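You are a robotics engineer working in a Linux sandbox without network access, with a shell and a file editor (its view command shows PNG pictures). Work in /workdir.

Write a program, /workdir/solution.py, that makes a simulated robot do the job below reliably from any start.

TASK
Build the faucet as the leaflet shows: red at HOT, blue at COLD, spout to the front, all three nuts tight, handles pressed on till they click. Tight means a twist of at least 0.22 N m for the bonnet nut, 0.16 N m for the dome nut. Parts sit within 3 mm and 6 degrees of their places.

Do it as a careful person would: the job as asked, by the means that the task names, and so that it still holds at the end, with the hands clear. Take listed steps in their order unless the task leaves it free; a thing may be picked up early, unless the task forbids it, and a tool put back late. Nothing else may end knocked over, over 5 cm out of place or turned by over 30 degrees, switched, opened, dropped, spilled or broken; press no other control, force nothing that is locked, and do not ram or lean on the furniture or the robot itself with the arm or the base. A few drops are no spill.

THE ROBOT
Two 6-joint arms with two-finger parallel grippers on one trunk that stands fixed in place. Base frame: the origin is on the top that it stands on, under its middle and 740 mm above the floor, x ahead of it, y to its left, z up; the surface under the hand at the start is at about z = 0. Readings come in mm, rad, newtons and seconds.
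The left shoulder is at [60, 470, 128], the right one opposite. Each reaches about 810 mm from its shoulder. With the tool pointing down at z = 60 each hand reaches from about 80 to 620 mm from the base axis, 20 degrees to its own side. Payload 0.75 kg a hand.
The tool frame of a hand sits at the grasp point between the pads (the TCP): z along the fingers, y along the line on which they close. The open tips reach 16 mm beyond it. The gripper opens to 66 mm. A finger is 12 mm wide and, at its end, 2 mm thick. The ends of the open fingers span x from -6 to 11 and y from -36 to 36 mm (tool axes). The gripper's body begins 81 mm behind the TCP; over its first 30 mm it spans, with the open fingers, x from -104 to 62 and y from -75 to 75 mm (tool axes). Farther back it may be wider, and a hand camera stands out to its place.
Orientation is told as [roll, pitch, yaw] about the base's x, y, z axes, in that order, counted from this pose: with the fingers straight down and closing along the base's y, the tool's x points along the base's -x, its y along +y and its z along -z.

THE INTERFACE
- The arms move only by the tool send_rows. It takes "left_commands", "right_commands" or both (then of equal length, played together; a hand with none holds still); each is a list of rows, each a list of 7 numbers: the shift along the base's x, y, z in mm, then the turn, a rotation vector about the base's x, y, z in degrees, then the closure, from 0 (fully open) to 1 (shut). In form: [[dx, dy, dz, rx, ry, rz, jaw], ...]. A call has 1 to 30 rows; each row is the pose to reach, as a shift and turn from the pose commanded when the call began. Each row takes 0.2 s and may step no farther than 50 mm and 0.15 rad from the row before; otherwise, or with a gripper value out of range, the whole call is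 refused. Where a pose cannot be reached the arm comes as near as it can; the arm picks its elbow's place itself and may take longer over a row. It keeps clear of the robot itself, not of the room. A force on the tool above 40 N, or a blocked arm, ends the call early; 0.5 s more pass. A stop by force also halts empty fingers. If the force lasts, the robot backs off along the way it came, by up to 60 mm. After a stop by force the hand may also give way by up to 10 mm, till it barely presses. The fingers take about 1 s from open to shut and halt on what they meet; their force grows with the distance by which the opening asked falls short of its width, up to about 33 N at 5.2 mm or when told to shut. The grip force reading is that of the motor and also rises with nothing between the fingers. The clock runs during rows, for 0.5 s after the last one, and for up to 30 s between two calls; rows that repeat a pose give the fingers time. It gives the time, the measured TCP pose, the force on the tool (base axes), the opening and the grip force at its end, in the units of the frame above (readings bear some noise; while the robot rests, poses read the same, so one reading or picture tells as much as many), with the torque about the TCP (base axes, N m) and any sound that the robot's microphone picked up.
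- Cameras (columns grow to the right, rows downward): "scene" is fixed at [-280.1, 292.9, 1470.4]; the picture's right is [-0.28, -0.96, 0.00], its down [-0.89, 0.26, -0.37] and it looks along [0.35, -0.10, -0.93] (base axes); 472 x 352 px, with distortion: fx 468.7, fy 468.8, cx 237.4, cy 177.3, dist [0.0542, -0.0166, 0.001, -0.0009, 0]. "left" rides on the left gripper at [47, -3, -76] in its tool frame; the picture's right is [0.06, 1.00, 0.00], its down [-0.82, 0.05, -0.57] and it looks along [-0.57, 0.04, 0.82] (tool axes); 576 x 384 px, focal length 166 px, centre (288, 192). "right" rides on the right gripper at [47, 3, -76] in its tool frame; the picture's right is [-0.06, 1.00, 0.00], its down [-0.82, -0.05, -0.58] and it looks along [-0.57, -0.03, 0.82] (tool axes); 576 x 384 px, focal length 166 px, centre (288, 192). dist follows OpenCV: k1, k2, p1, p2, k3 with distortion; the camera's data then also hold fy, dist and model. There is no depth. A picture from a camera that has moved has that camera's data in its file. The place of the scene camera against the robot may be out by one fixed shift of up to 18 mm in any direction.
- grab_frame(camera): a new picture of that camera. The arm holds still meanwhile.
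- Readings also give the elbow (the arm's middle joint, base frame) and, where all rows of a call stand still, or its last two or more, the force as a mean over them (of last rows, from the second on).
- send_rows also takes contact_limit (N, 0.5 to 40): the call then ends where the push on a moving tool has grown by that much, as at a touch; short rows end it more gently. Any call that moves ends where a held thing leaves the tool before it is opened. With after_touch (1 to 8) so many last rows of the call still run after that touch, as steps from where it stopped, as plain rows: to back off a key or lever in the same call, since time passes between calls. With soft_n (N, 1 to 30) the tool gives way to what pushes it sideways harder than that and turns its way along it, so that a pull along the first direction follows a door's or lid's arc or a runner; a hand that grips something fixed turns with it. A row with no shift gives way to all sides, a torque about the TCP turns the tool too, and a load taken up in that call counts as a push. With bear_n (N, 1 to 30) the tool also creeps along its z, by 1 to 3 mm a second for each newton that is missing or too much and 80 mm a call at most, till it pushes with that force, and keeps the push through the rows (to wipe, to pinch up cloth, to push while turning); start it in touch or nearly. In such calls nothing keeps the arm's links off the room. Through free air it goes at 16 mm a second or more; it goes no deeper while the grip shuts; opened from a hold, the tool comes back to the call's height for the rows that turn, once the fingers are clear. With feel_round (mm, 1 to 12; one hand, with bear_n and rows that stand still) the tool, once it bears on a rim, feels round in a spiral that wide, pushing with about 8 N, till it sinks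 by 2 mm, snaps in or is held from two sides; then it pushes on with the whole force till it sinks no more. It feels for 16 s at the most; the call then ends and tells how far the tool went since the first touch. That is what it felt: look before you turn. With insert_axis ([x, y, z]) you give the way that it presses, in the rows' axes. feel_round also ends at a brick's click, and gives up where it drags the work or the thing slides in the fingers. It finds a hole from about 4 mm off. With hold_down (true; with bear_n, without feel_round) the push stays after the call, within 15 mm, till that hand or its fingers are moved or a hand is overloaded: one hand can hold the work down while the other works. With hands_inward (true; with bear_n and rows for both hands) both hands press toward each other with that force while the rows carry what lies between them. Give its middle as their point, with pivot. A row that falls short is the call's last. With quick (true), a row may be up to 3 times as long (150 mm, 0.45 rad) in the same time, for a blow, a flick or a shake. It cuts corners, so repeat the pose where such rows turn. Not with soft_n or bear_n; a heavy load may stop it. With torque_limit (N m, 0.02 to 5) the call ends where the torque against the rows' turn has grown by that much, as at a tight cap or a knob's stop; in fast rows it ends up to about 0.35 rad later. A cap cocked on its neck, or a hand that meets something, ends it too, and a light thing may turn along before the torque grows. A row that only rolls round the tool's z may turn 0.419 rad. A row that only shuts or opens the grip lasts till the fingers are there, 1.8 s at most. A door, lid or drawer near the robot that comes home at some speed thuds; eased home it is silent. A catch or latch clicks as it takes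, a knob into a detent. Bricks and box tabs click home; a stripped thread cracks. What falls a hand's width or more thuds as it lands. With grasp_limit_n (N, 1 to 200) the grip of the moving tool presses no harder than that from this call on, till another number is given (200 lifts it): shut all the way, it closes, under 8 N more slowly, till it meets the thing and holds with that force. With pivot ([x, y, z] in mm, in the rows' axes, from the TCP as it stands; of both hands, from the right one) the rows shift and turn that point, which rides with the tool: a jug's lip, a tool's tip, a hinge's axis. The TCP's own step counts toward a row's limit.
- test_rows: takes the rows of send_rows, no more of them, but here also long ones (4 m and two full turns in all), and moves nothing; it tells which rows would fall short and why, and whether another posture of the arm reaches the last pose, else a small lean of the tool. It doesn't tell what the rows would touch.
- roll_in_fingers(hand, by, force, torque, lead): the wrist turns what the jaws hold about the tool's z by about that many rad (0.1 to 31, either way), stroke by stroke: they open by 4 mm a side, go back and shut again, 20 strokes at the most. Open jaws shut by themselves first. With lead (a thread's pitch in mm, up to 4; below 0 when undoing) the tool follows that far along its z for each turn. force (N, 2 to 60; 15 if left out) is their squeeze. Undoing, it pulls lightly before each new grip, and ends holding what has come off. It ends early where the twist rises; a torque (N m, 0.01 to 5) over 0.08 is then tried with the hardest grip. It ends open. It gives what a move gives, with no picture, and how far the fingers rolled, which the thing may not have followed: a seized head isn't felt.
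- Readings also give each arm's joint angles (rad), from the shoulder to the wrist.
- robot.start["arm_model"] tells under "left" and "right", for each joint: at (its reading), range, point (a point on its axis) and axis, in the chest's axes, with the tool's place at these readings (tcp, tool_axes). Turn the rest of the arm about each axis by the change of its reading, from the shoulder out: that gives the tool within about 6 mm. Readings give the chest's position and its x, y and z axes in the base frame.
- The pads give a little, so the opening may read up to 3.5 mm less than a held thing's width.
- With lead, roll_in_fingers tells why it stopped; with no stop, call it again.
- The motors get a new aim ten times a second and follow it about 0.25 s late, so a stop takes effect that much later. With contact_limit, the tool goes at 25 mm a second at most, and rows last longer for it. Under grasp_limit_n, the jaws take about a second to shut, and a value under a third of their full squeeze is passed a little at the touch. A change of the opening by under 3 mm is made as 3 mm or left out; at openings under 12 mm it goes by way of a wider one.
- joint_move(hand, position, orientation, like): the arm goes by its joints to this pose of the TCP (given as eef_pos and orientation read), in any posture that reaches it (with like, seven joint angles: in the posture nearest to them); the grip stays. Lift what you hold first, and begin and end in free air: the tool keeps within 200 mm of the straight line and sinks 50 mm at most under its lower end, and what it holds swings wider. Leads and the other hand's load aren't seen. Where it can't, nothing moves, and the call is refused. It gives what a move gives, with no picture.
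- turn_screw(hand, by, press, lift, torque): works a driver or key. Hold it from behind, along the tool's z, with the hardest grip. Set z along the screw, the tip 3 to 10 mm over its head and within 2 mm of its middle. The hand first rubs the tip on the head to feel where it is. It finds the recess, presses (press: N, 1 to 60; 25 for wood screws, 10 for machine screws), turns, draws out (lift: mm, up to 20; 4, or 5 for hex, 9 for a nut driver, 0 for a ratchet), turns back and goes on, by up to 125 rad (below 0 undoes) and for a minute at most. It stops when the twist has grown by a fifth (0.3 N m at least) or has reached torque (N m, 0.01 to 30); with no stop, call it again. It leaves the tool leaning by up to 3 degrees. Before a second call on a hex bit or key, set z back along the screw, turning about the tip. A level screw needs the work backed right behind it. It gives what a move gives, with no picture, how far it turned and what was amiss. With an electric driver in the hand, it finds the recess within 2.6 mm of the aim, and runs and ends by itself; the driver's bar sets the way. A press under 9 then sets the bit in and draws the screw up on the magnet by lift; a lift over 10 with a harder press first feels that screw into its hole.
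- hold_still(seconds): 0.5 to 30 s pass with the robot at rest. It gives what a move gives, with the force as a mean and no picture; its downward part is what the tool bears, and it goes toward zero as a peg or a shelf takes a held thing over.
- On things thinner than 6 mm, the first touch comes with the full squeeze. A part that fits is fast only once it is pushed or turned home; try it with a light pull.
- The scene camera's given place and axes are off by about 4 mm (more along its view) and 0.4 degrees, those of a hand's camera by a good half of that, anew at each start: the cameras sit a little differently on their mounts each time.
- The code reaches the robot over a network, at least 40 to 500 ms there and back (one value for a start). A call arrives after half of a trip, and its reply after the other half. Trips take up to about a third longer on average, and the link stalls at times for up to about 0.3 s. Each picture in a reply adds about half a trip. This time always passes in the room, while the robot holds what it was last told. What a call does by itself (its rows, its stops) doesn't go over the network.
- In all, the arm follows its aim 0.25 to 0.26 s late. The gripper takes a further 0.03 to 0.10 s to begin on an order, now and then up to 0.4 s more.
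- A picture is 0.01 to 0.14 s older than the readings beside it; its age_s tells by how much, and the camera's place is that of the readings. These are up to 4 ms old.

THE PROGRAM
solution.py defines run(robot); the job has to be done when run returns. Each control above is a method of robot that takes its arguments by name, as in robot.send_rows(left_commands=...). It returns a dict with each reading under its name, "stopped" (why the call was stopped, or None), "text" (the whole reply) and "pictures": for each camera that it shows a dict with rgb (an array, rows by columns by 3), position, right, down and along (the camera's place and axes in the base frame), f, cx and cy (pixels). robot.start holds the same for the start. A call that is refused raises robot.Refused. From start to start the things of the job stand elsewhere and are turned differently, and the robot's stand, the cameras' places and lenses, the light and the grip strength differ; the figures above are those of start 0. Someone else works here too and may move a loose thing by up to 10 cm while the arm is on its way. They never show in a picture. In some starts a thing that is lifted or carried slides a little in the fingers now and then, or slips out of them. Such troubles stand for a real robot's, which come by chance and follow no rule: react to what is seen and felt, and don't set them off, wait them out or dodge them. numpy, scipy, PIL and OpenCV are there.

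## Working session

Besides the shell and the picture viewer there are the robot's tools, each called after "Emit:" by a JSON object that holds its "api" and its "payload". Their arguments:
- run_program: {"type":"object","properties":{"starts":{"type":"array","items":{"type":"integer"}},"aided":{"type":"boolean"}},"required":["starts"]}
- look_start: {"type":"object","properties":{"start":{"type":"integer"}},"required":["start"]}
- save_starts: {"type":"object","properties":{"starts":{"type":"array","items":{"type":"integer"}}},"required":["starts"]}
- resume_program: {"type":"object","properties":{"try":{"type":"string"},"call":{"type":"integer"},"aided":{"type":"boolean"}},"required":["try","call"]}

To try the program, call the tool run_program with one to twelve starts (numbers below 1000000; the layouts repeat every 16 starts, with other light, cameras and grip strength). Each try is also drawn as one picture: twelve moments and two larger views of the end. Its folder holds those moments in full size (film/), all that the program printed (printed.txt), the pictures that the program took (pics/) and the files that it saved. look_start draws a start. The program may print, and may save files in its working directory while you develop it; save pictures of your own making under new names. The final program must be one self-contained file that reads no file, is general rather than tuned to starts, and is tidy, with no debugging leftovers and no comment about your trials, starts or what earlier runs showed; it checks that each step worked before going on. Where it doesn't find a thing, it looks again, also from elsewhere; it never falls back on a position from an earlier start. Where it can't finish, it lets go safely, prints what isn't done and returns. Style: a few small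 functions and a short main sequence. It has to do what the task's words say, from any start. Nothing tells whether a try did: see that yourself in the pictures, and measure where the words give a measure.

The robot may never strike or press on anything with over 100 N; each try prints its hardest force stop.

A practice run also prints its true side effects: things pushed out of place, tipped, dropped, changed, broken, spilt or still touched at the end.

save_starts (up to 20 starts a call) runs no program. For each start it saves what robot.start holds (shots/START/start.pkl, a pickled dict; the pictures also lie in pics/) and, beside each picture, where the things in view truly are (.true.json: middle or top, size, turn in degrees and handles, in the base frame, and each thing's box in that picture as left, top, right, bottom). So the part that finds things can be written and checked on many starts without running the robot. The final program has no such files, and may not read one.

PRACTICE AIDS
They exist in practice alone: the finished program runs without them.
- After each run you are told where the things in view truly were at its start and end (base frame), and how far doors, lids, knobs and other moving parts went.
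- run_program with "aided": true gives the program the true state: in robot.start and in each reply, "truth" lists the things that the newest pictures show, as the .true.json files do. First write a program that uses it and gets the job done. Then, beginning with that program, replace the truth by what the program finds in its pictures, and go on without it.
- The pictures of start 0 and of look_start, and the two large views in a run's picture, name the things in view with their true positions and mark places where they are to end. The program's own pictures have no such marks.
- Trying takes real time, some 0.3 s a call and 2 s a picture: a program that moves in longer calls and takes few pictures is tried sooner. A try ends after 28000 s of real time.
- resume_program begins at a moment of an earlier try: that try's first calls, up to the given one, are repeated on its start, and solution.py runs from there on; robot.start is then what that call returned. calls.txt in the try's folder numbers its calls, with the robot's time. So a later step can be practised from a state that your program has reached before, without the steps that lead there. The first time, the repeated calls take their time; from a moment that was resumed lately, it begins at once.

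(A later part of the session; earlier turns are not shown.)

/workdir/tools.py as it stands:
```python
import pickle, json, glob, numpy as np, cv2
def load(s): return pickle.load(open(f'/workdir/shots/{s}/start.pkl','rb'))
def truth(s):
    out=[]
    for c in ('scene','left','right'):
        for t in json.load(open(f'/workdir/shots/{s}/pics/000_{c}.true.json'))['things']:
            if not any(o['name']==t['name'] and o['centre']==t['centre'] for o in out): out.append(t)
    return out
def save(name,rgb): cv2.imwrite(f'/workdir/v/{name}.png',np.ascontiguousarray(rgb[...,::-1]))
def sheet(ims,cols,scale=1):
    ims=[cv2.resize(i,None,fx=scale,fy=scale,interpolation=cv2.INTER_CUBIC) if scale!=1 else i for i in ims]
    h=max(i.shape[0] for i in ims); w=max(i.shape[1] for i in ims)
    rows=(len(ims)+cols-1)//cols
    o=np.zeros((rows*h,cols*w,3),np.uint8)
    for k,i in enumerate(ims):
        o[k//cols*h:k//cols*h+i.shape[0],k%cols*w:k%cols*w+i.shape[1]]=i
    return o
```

View /workdir/v/scenes.png

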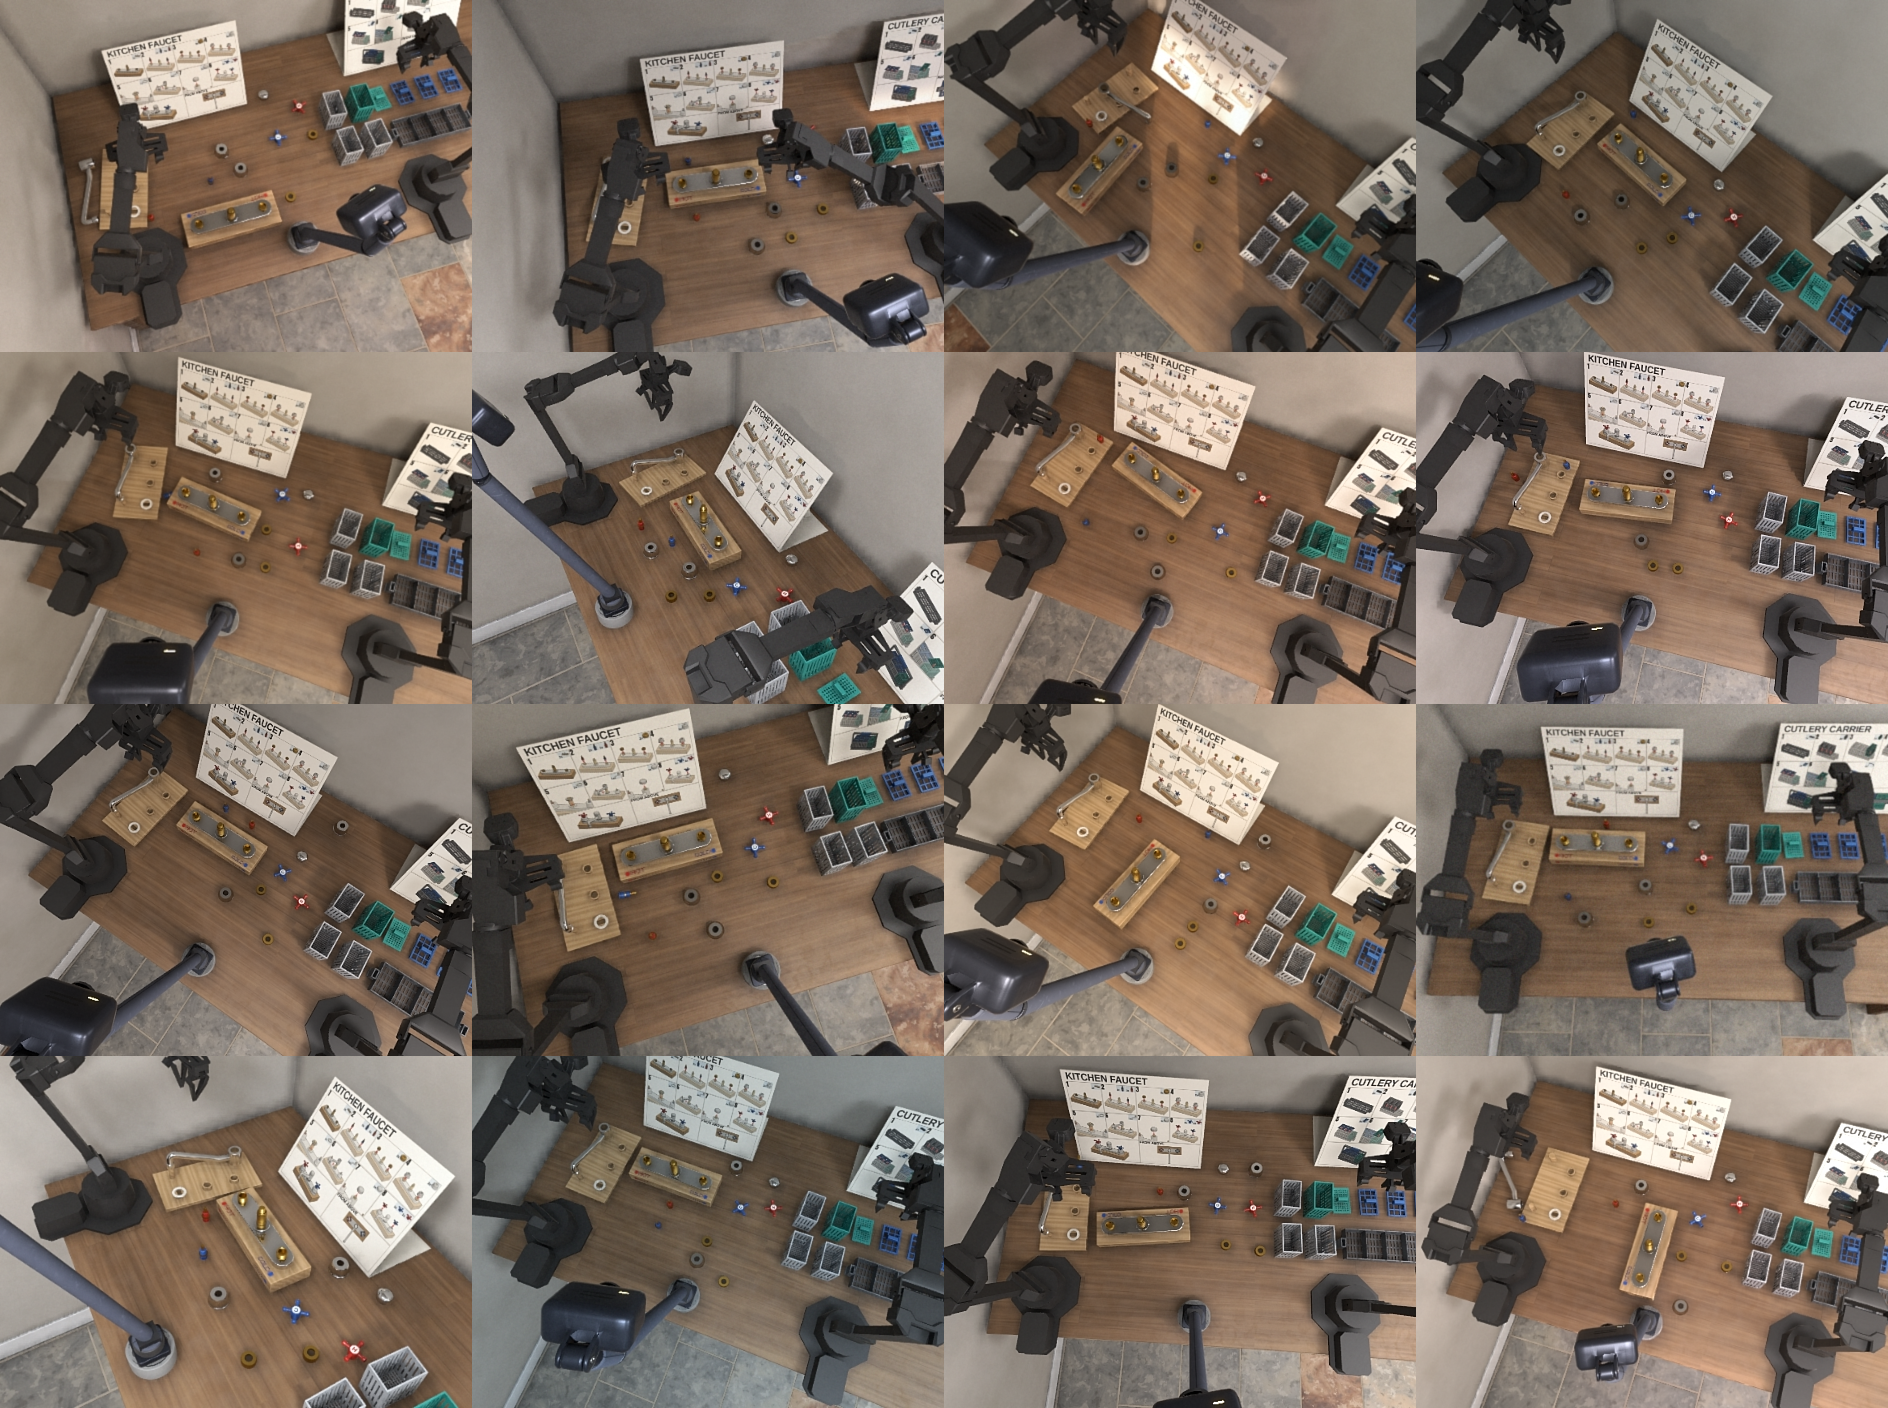

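```bash
cd /workdir && cat > solution.py <<'EOF'
import numpy as np, pickle
from scipy.spatial.transform import Rotation as Rot
R0=np.diag([-1.,1,-1])
def pose(r,h): return np.array(r[h+'_eef_pos']), Rot.from_euler('xyz',r[h+'_orientation']).as_matrix()
def run(robot):
    print([a for a in dir(robot) if not a.startswith('_')])
    h='left'
    p,R=pose(robot.start,h)
    st={'p':p,'R':R}
    def go(p1,rpy,jaw=0):
        R1=Rot.from_euler('xyz',rpy,degrees=True).as_matrix()
        d=np.array(p1)-st['p']; w=Rot.from_matrix(R1@st['R'].T).as_rotvec()
        n=int(max(np.linalg.norm(d)/40,np.linalg.norm(w)/0.13,1))+1
        rows=[[*(d*k/n),*np.degrees(w*k/n),jaw] for k in list(range(1,n+1))+[n,n]]
        r=robot.send_rows(left_commands=rows)
        st['p']=np.array(p1,float); st['R']=R1
        print('>>>',p1,rpy); print(r['text']); print(list(r.keys()), list(r['pictures'].keys()))
        return r
    go([400,250,280],[0,-30,0])
    go([500,220,230],[0,-35,0])
    r=robot.grab_frame(camera='left'); print(r['text'],list(r.keys()))
    go([530,220,190],[0,-35,0])
    robot.grab_frame(camera='left')
    go([530,120,190],[0,-35,0])
    robot.grab_frame(camera='left')
    go([530,30,190],[0,-35,0])
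    robot.grab_frame(camera='left')
    go([510,50,130],[0,-25,0])
    robot.grab_frame(camera='left')
    go([510,200,130],[0,-25,0])
    robot.grab_frame(camera='left')
    go([400,200,230],[0,0,0])
    go([330,260,150],[0,0,0])
    robot.grab_frame(camera='left')
    go([330,163,150],[0,0,0])
    robot.grab_frame(camera='left')
    go([280,163,110],[0,0,0])
    robot.grab_frame(camera='left')
EOF
```

```text
(no output)
```

Emit:
{"api": "run_program", "payload": {"starts": [3], "aided": true}}

```text
start 3: the program ran to its end; ended at 28 s after 20 calls; force stops 0; side effects: none; picture: runs/003_start3/film.png
truly, at the start (base frame, mm): faucet base middle [367.0, 163.0, 63.0], turned -92.0 degrees; hot cartridge middle [129.0, 269.0, 24.0], turned -40.0 degrees; bell cover middle [112.0, 180.0, 14.0], turned -173.0 degrees; cold cartridge middle [491.0, 315.0, 24.0], turned 25.0 degrees; bell cover middle [233.0, 123.0, 14.0], turned -102.0 degrees; bearing ring middle [220.0, 398.0, 22.0], turned -87.0 degrees; swivel spout middle [315.0, 478.0, 57.0], turned -87.0 degrees; bonnet nut middle [166.0, -25.0, 8.0], turned -116.0 degrees; hot handle middle [423.0, -172.0, 13.0], turned 147.0 degrees; bonnet nut middle [250.0, -73.0, 8.0], turned -26.0 degrees; cold handle middle [340.0, -73.0, 13.0], turned -40.0 degrees; dome nut middle [482.0, -73.0, 11.0], turned -102.0 degrees; small-parts cup middle [389.0, -380.0, 50.0], turned -92.0 degrees; mesh lid middle [409.0, -473.0, 13.0], turned -87.0 degrees; slotted lid middle [409.0, -563.0, 13.0], turned -88.0 degrees; cutlery cup middle [249.0, -380.0, 50.0], turned -88.0 degrees
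truly, at the end (base frame, mm): faucet base middle [367.0, 163.0, 63.0], turned -92.0 degrees; hot cartridge middle [129.0, 269.0, 24.0], turned -40.0 degrees; bell cover middle [112.0, 180.0, 14.0], turned -173.0 degrees; cold cartridge middle [491.0, 315.0, 24.0], turned 25.0 degrees; bell cover middle [233.0, 123.0, 14.0], turned -102.0 degrees; bearing ring middle [220.0, 398.0, 22.0], turned -87.0 degrees; swivel spout middle [315.0, 478.0, 57.0], turned -87.0 degrees; bonnet nut middle [166.0, -25.0, 8.0], turned -116.0 degrees; hot handle middle [423.0, -172.0, 13.0], turned 147.0 degrees; bonnet nut middle [250.0, -73.0, 8.0], turned -26.0 degrees; cold handle middle [340.0, -73.0, 13.0], turned -40.0 degrees; dome nut middle [482.0, -73.0, 11.0], turned -102.0 degrees; small-parts cup middle [389.0, -380.0, 50.0], turned -92.0 degrees; mesh lid middle [409.0, -473.0, 13.0], turned -87.0 degrees; slotted lid middle [409.0, -563.0, 13.0], turned -88.0 degrees; cutlery cup middle [249.0, -380.0, 50.0], turned -88.0 degrees
.02]
left_finger_gap: 66.0
left_gripper_force: 0.1
left_joint angles: [0.853, 0.195, 0.0, 1.587, -0.012, 1.367, 0.852]
left_elbow: [136.9, 382.1, 411.2]
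right_eef_pos: [396.0, -469.4, 203.7]
right_orientation: [0.0, 0.016, -0.001]
right_contact_force: [-0.7, 0.0, -0.1]
right_mean force: [-0.49, -0.28, -0.46]
right_ft_torque: [0.03, -0.02, 0.05]
right_finger_gap: 66.0
right_gripper_force: 0.0
right_joint angles: [0.002, -0.065, 0.0, 1.728, 0.0, 1.494, 0.002]
right_elbow: [99.9, -470.0, 430.9]
left joints allow a turn about the tool's z of: [3.84, -2.094]
chest position: [0.1, -0.0, 128.0]
chest axes: [[1.0, 0.0, 0.0], [0.0, 1.0, 0.0], [0.0, 0.0, 1.0]]
['stopped', 'text', 't', 'left_eef_pos', 'left_orientation', 'left_contact_force', 'left_mean force', 'left_ft_torque', 'left_finger_gap', 'left_gripper_force', 'left_joint angles', 'left_elbow', 'right_eef_pos', 'right_orientation', 'right_contact_force', 'right_mean force', 'right_ft_torque', 'right_finger_gap', 'right_gripper_force', 'right_joint angles', 'right_elbow', "left joints allow a turn about the tool's z of", 'chest position', 'chest axes', 'truth', 'pictures'] []
>>> [280, 163, 110] [0, 0, 0]
t: 27.2
left_eef_pos: [279.5, 162.4, 103.4]
left_orientation: [0.022, 0.002, -0.002]
left_contact_force: [4.3, -6.3, 0.0]
left_mean force: [4.18, -5.28, -0.47]
left_ft_torque: [0.11, 0.11, 0.03]
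left_finger_gap: 66.0
left_gripper_force: 0.0
left_joint angles: [0.956, 0.15, 0.0, 1.806, -0.012, 1.204, 0.958]
left_elbow: [120.1, 385.2, 415.9]
right_eef_pos: [396.0, -469.4, 203.7]
right_orientation: [0.0, 0.016, -0.001]
right_contact_force: [-0.5, 0.0, -0.5]
right_mean force: [-0.34, 0.2, 0.21]
right_ft_torque: [0.04, -0.05, -0.01]
right_finger_gap: 66.0
right_gripper_force: 0.2
right_joint angles: [0.002, -0.065, 0.0, 1.728, 0.0, 1.494, 0.002]
right_elbow: [99.9, -470.0, 430.9]
left joints allow a turn about the tool's z of: [4.014, -2.094]
chest position: [0.1, -0.0, 128.0]
chest axes: [[1.0, 0.0, 0.0], [0.0, 1.0, 0.0], [0.0, 0.0, 1.0]]
['stopped', 'text', 't', 'left_eef_pos', 'left_orientation', 'left_contact_force', 'left_mean force', 'left_ft_torque', 'left_finger_gap', 'left_gripper_force', 'left_joint angles', 'left_elbow', 'right_eef_pos', 'right_orientation', 'right_contact_force', 'right_mean force', 'right_ft_torque', 'right_finger_gap', 'right_gripper_force', 'right_joint angles', 'right_elbow', "left joints allow a turn about the tool's z of", 'chest position', 'chest axes', 'truth', 'pictures'] []
```

```bash
cd /workdir && ls runs/003_start3 runs/003_start3/pics; cat runs/003_start3/calls.txt; head -5 runs/003_start3/printed.txt; grep -A4 '>>>' runs/003_start3/printed.txt | grep -v '^--' | paste - - - - - | cut -c1-220; cat runs/003_start3/pics/003_left.json
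```

```text
runs/003_start3:
calls.txt
film
film.png
pics
printed.txt
solution.py

runs/003_start3/pics:
000_left.json
000_left.png
000_right.json
000_right.png
000_scene.json
000_scene.png
003_left.json
003_left.png
006_left.json
006_left.png
008_left.json
008_left.png
011_left.json
011_left.png
013_left.json
013_left.png
016_left.json
016_left.png
019_left.json
019_left.png
022_left.json
022_left.png
024_left.json
024_left.png
1 2.4 s send_rows
2 4.3 s send_rows
3 4.7 s grab_frame
4 6.7 s send_rows
5 7.1 s grab_frame
6 9.2 s send_rows
7 9.8 s grab_frame
8 12.0 s send_rows
9 12.4 s grab_frame
10 14.5 s send_rows
11 15.0 s grab_frame
12 17.3 s send_rows
13 17.7 s grab_frame
14 20.0 s send_rows
15 22.2 s send_rows
16 22.6 s grab_frame
17 24.8 s send_rows
18 25.3 s grab_frame
19 27.2 s send_rows
20 27.6 s grab_frame
['Refused', 'start']
>>> [400, 250, 280] [0, -30, 0]
t: 2.4
left_eef_pos: [398.9, 249.9, 280.0]
left_orientation: [0.009, -0.527, -0.005]
>>> [400, 250, 280] [0, -30, 0]	t: 2.4	left_eef_pos: [398.9, 249.9, 280.0]	left_orientation: [0.009, -0.527, -0.005]	left_contact_force: [-1.0, 1.9, -0.3]
>>> [500, 220, 230] [0, -35, 0]	t: 4.3	left_eef_pos: [495.5, 221.4, 225.2]	left_orientation: [0.016, -0.6, -0.009]	left_contact_force: [-5.0, 3.3, -1.2]
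>>> [530, 220, 190] [0, -35, 0]	t: 6.7	left_eef_pos: [525.5, 220.9, 187.9]	left_orientation: [0.007, -0.613, -0.006]	left_contact_force: [-0.4, -0.5, 2.9]
>>> [530, 120, 190] [0, -35, 0]	t: 9.2	left_eef_pos: [524.9, 118.8, 182.1]	left_orientation: [0.015, -0.606, -0.016]	left_contact_force: [-6.6, 7.1, -1.7]
>>> [530, 30, 190] [0, -35, 0]	t: 12.0	left_eef_pos: [527.6, 31.6, 182.2]	left_orientation: [0.017, -0.609, -0.009]	left_contact_force: [-3.3, 3.5, -0.1]
>>> [510, 50, 130] [0, -25, 0]	t: 14.5	left_eef_pos: [506.7, 50.4, 109.3]	left_orientation: [0.038, -0.421, -0.014]	left_contact_force: [11.0, -13.1, 1.3]
>>> [510, 200, 130] [0, -25, 0]	t: 17.3	left_eef_pos: [505.0, 199.1, 116.6]	left_orientation: [0.025, -0.419, -0.002]	left_contact_force: [7.6, -5.7, 0.1]
>>> [400, 200, 230] [0, 0, 0]	t: 20.0	left_eef_pos: [399.4, 198.1, 217.5]	left_orientation: [0.03, 0.014, -0.004]	left_contact_force: [1.0, -0.9, -2.5]
>>> [330, 260, 150] [0, 0, 0]	t: 22.2	left_eef_pos: [329.9, 258.6, 146.4]	left_orientation: [0.019, 0.004, -0.003]	left_contact_force: [5.8, -4.6, 1.3]
>>> [330, 163, 150] [0, 0, 0]	t: 24.8	left_eef_pos: [330.7, 163.6, 148.2]	left_orientation: [0.012, -0.005, -0.004]	left_contact_force: [-3.8, 5.8, -1.6]
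>>> [280, 163, 110] [0, 0, 0]	t: 27.2	left_eef_pos: [279.5, 162.4, 103.4]	left_orientation: [0.022, 0.002, -0.002]	left_contact_force: [4.3, -6.3, 0.0]
{"position": [414.5, 218.1, 262.3], "right": [-0.0501, 0.9985, -0.0217], "down": [0.3488, 0.0378, 0.9364], "along": [0.9358, 0.0393, -0.3502], "f": 165.8, "cx": 288.0, "cy": 192.0, "age_s": 0.121}
```

```bash
cd /workdir && python3 -c "
from tools import *
fs=sorted(glob.glob('runs/003_start3/pics/0*_left.png'))[1:]
ims=[cv2.imread(f)[::-1,::-1,::-1] for f in fs]
save('a',sheet(ims,3))
"
```

```text
(no output)
```

View /workdir/v/a.png

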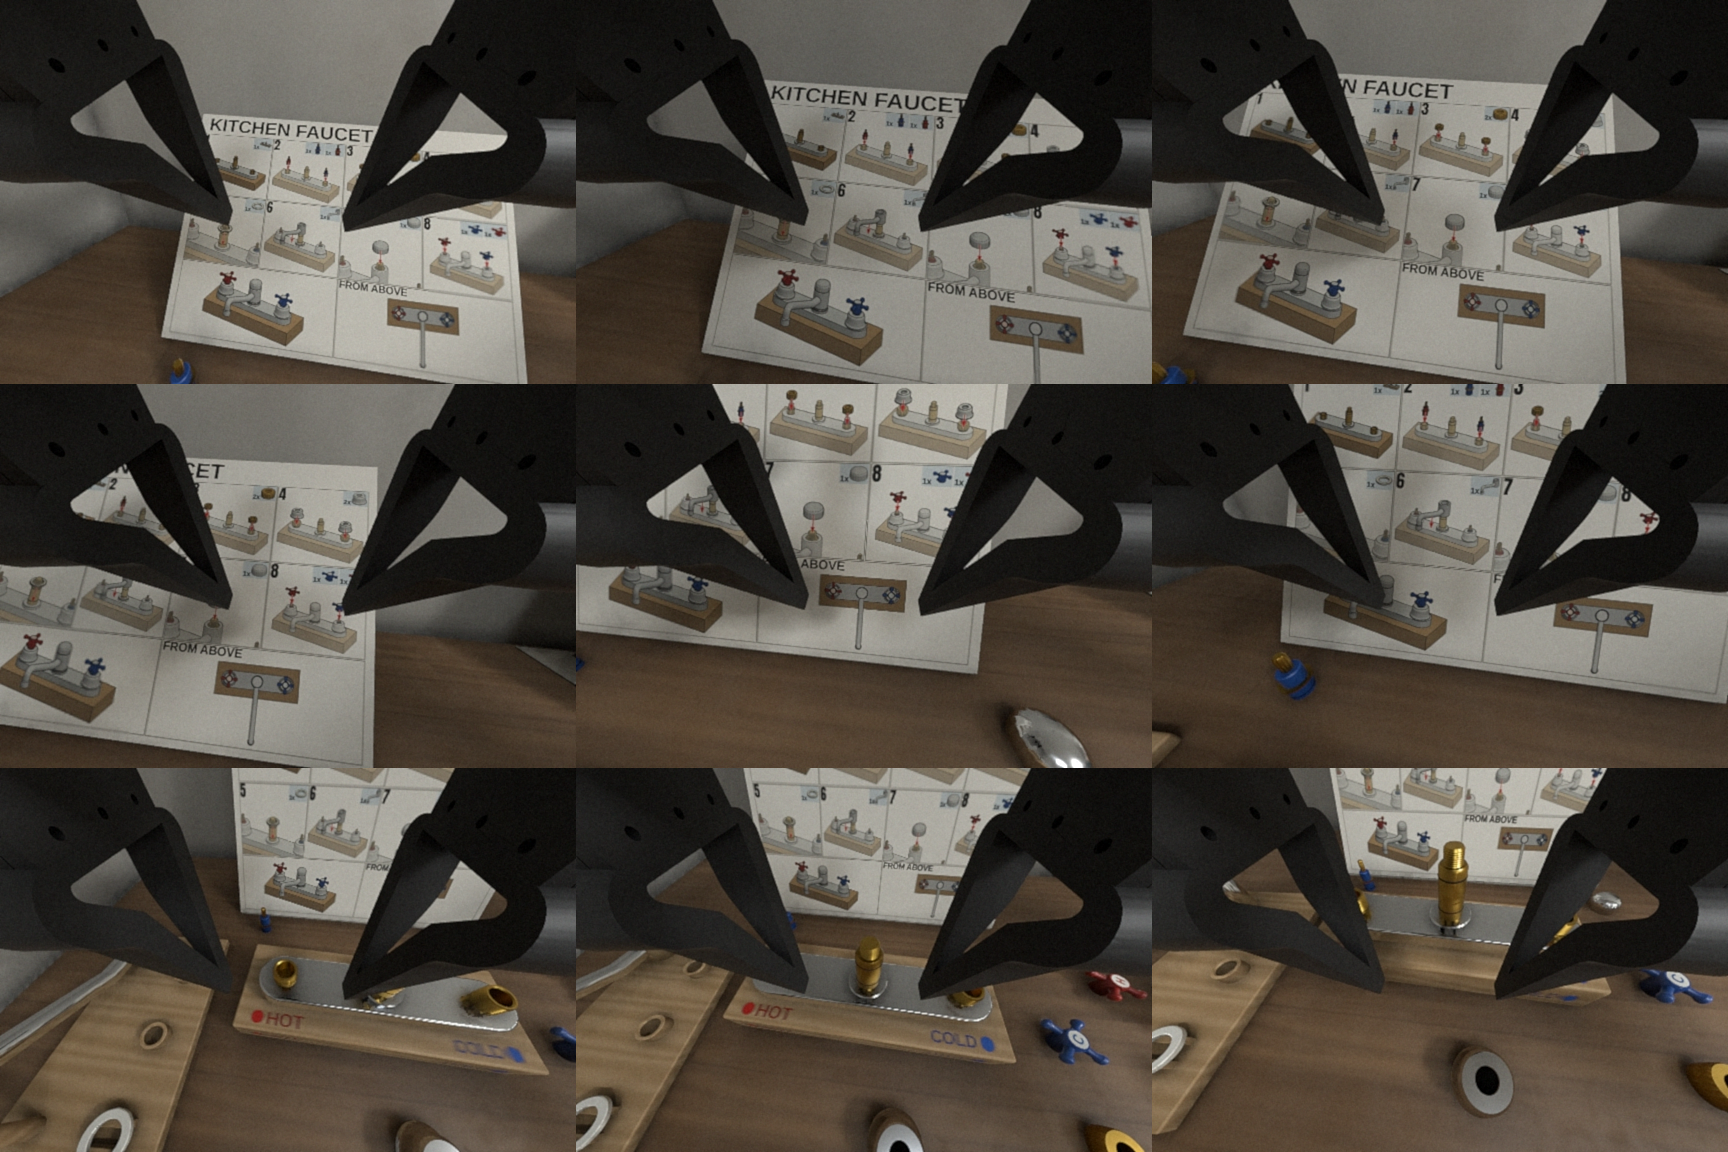

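```bash
cd /workdir
cat > dev.py <<'EOF'
import numpy as np, pickle
from scipy.spatial.transform import Rotation as Rot
R0=np.diag([-1.,1,-1])
LOG=[]
def rpy(*a): return Rot.from_euler('xyz',a,degrees=True).as_matrix()
def pose(r,h): return np.array(r[h+'_eef_pos']), Rot.from_euler('xyz',r[h+'_orientation']).as_matrix()
class Arm:
    def __init__(s,robot,h):
        s.robot=robot; s.h=h; s.r=robot.start; s.p,s.R=pose(s.r,h); s.jaw=0
        s.sh=np.array([60,470 if h=='left' else -470.])
    def rec(s,r,tag=''):
        s.r=r; LOG.append(dict(h=s.h,tag=tag,cmd=(s.p.copy(),s.R.copy(),s.jaw),r=r)); return r
    def go(s,p1,R1=None,jaw=None,step=40,hold=1,**kw):
        if R1 is None: R1=s.R
        if jaw is not None: s.jaw=jaw
        p1=np.array(p1,float)
        while True:
            d=p1-s.p; w=Rot.from_matrix(R1@s.R.T).as_rotvec()
            n=int(max(np.linalg.norm(d)/step,np.linalg.norm(w)/0.13))+1
            m=min(n,30-hold)
            rows=[[*(d*k/n),*np.degrees(w*k/n),s.jaw] for k in list(range(1,m+1))+[m]*hold]
            r=getattr(s.robot,'send_rows')(**{s.h+'_commands':rows},**kw)
            s.p=s.p+d*m/n; s.R=Rot.from_rotvec(w*m/n).as_matrix()@s.R
            s.rec(r,'go')
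            if m==n or r['stopped']: return r
    def settle(s,p1,R1,n=2):
        s.go(p1,R1)
        for i in range(n):
            p,R=pose(s.r,s.h)
            s.go(s.p+(p1-p),R1@R.T@s.R)
    def look(s,tag='look',cam=None):
        return s.rec(s.robot.grab_frame(camera=cam or s.h),tag)
    def az(s,p): return np.degrees(np.arctan2(p[1]-s.sh[1],p[0]-s.sh[0]))
def dump(): pickle.dump(LOG,open('log.pkl','wb'))
def things(r,name): return [t for t in r['truth'] if t['name']==name]
EOF
cat > exp.py <<'EOF'
def run(robot):
    L=Arm(robot,'left'); Rr=Arm(robot,'right')
    def tour(A,c,ztop,yaws=(0,),pitches=(25,-20)):
        c=np.array(c,float); az=A.az(c)
        A.go([A.p[0],A.p[1],230]); A.go([c[0],c[1],230],rpy(0,0,az))
        for y in yaws:
            for pt in pitches:
                A.go([c[0],c[1],ztop+50],rpy(0,pt,az+y))
                A.settle(np.array([c[0],c[1],ztop+14]),rpy(0,pt,az+y),1); A.look()
    try:
        tour(L,[176,330],48,(0,))
        tour(L,[255,443],30,(0,))
        tour(L,[461,406],60,(0,),(0,-15))
        tour(L,[210,148],28,(0,))
        tour(L,[233,47],16,(0,))
        tour(L,[422,265],85,(0,))
        tour(L,[396,167],126,(0,))
        L.go([300,400,280],rpy(0,0,0))
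        tour(Rr,[311,-94],26,(0,))
        tour(Rr,[522,-94],22,(0,),(-10,-25))
    finally: dump()
EOF
cat dev.py exp.py > solution.py
```

```text
(no output)
```

Emit:
{"api": "run_program", "payload": {"starts": [6], "aided": true}}

```text
start 6: the program ran to its end; ended at 105 s after 91 calls; force stops 2, the hardest at 63 N; side effects: none; picture: runs/004_start6/film.png
truly, at the start (base frame, mm): faucet base middle [396.0, 167.0, 63.0], turned 75.0 degrees; hot cartridge middle [461.0, 406.0, 36.0], turned -142.0 degrees; bell cover middle [210.0, 148.0, 14.0], turned -140.0 degrees; cold cartridge middle [176.0, 330.0, 24.0], turned 126.0 degrees; bell cover middle [113.0, 46.0, 14.0], turned -121.0 degrees; bearing ring middle [255.0, 443.0, 22.0], turned -99.0 degrees; swivel spout middle [364.0, 502.0, 57.0], turned -99.0 degrees; bonnet nut middle [233.0, 47.0, 8.0], turned -86.0 degrees; hot handle middle [469.0, -187.0, 13.0], turned -48.0 degrees; bonnet nut middle [199.0, -175.0, 8.0], turned -66.0 degrees; cold handle middle [311.0, -94.0, 13.0], turned 176.0 degrees; dome nut middle [522.0, -94.0, 11.0], turned -127.0 degrees; small-parts cup middle [389.0, -380.0, 50.0], turned -92.0 degrees; mesh lid middle [409.0, -473.0, 13.0], turned -87.0 degrees; slotted lid middle [409.0, -563.0, 13.0], turned -88.0 degrees; cutlery cup middle [249.0, -380.0, 50.0], turned -88.0 degrees
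truly, at the end (base frame, mm): faucet base middle [396.0, 167.0, 63.0], turned 75.0 degrees; hot cartridge middle [461.0, 406.0, 36.0], turned -143.0 degrees; bell cover middle [212.0, 147.0, 14.0], turned -138.0 degrees; cold cartridge middle [207.0, 364.0, 10.0], turned 140.0 degrees; bell cover middle [113.0, 46.0, 14.0], turned -121.0 degrees; bearing ring middle [272.0, 436.0, 20.0], turned -137.0 degrees; swivel spout middle [365.0, 504.0, 57.0], turned -100.0 degrees; bonnet nut middle [233.0, 47.0, 8.0], turned -86.0 degrees; hot handle middle [469.0, -187.0, 13.0], turned -48.0 degrees; bonnet nut middle [199.0, -175.0, 8.0], turned -66.0 degrees; cold handle middle [311.0, -94.0, 13.0], turned 176.0 degrees; dome nut middle [522.0, -94.0, 11.0], turned -127.0 degrees; cutlery cup middle [389.0, -282.0, 50.0], turned -93.0 degrees; faucet parts board middle [349.0, 465.0, 25.0], turned -99.0 degrees; faucet leaflet middle [618.0, 176.0, 133.0], turned -89.0 degrees; small-parts cup middle [389.0, -380.0, 50.0], turned -92.0 degrees
```

```bash
cd /workdir && ls runs/004_start6; python3 -c "
from tools import *
np.set_printoptions(precision=1,suppress=True,linewidth=200)
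L=pickle.load(open('runs/004_start6/log.pkl','rb'))
ims=[]
for i,e in enumerate(L):
    h=e['h'];r=e['r']
    if e['tag']=='look': ims.append(r['pictures'][h]['rgb'][::-1,::-1])
    elif i<36: print(i,e['cmd'][0],np.array(r[h+'_eef_pos'])-e['cmd'][0],np.degrees(r[h+'_orientation']),r['stopped'],r[h+'_contact_force'])
save('a',sheet([cv2.resize(i[60:300,168:408],None,fx=1.5,fy=1.5) for i in ims],5))
"
```

```text
calls.txt
film
film.png
log.pkl
pics
printed.txt
solution.py
0 [324.3 450.5 230. ] [ 0.5 -0.9 -0.4] [0.  1.2 0.3] None [5.5, 0.2, 3.1]
1 [176. 330. 230.] [2.2 0.7 3.3] [ -0.1  -0.1 -50.4] None [2.3, -2.6, 2.3]
2 [176. 330.  98.] [ 0.5 -0.3  4.3] [  0.   24.3 -50.4] None [0.8, 0.6, 1.3]
3 [176. 330.  62.] [ 1.8 -1.2  5.4] [  0.1  24.4 -50.3] None [-0.3, -1.4, 3.0]
4 [174.2 331.2  56.6] [ 1.4 -0.6  4.3] [ -0.1  25.2 -50.5] None [0.4, -1.4, 3.1]
6 [176. 330.  98.] [-0.6  3.5 -8.9] [  0.2 -10.7 -50.1] stopped in row 8 (left hand): the arm was blocked (upper arm on something outside); the commanded pose is now the measured one [-0.5, -0.2, -2.7]
7 [176. 330.  62.] [-0.2  1.8 -4.8] [ -0.1 -11.3 -50.1] None [-0.1, -1.0, 2.5]
8 [176.2 328.2  66.8] [ 0.9  3.6 -9. ] [  0.  -17.  -49.7] stopped in row 3 (left hand): the arm was blocked (upper arm on something outside); the commanded pose is now the measured one [0.5, -0.6, -2.1]
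10 [176.2 328.2 230. ] [   0.2    5.2 -163.1] [  0.1 -14.5 -49.7] stopped in row 3 (left hand): the arm was blocked (upper arm on something outside); the commanded pose is now the measured one [0.5, -0.9, 2.8]
11 [255. 443. 230.] [  -2.3    6.6 -167.2] [ 0.3 14.5 -6.9] None [-4.2, -0.3, -0.7]
12 [255. 443.  80.] [ -2.2   5.1 -49.5] [ -0.8  20.7 -10.2] stopped in row 3 (left hand): the force on the tool passed its limit at 56 N (the readings are from after the stop); the commanded pose is now the measured one [0.7, 0.2, 7.0]
13 [255. 443.  44.] [  0.5   4.8 -14.1] [ -1.9  20.  -15. ] stopped in row 2 (left hand): the force on the tool passed its limit at 63 N (the readings are from after the stop); the commanded pose is now the measured one [-2.0, 0.4, 3.7]
14 [254.5 438.2  58.1] [ -1.8   5.9 -14.2] [ 0.  24.8 -6.9] None [-4.2, 0.4, -1.1]
16 [255. 443.  80.] [ -0.2   4.1 -14.1] [  2.8 -24.5 -14.6] None [3.4, -0.9, 1.3]
17 [255. 443.  44.] [ 1.7  3.6 -7.2] [  2.8 -25.  -14.5] None [0.7, -0.3, 3.2]
18 [253.3 439.4  51.2] [ -3.2   5.7 -11.1] [  0.1 -19.8  -7.6] None [-3.1, 0.0, -1.7]
20 [253.3 439.4 230. ] [  0.6   1.7 -11.7] [  0.  -19.3  -7.6] None [0.0, 0.5, -4.2]
21 [461. 406. 230.] [  0.6   7.  -15.3] [  0.5  -4.6 -14.6] None [-6.6, 1.3, -3.1]
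22 [461. 406. 110.] [ 2.3  5.2 -9.6] [  0.5  -5.1 -14.6] None [1.0, 1.3, 2.5]
23 [461. 406.  74.] [-0.9  3.9 -9.8] [  0.4  -5.1 -14.6] None [0.7, 1.0, 2.8]
24 [461.9 402.1  83.8] [ -1.7   6.7 -12.4] [ 0.2  0.3 -9.4] None [-6.2, 0.8, -0.6]
26 [461. 406. 110.] [ -0.5   4.4 -17.4] [  1.9 -18.6 -14.8] None [7.1, 0.0, 0.2]
27 [461. 406.  74.] [-0.8  4.3 -8.7] [  2.1 -19.8 -15.1] None [0.9, -0.1, 3.4]
28 [461.8 401.7  82.7] [ -3.4   7.7 -12.6] [  0.4 -14.7  -9.3] None [-5.6, 0.7, -0.4]
30 [461.8 401.7 230. ] [  2.    6.1 -22.8] [  0.2 -13.5  -9.1] None [1.1, 0.7, -3.0]
31 [210. 148. 230.] [  2.    8.1 -12.2] [  0.5  -4.5 -70.7] None [-1.6, 5.5, -3.5]
32 [210. 148.  78.] [  0.5   7.9 -12.2] [ -1.9  19.8 -71.1] None [-2.1, 3.3, 0.7]
33 [210. 148.  42.] [  0.8   5.9 -11. ] [ -2.1  19.7 -71.4] None [0.8, -0.6, 2.6]
34 [209.2 142.1  53. ] [  1.7  10.8 -12.3] [  0.1  25.2 -64.8] None [-2.8, 5.6, -0.1]
```

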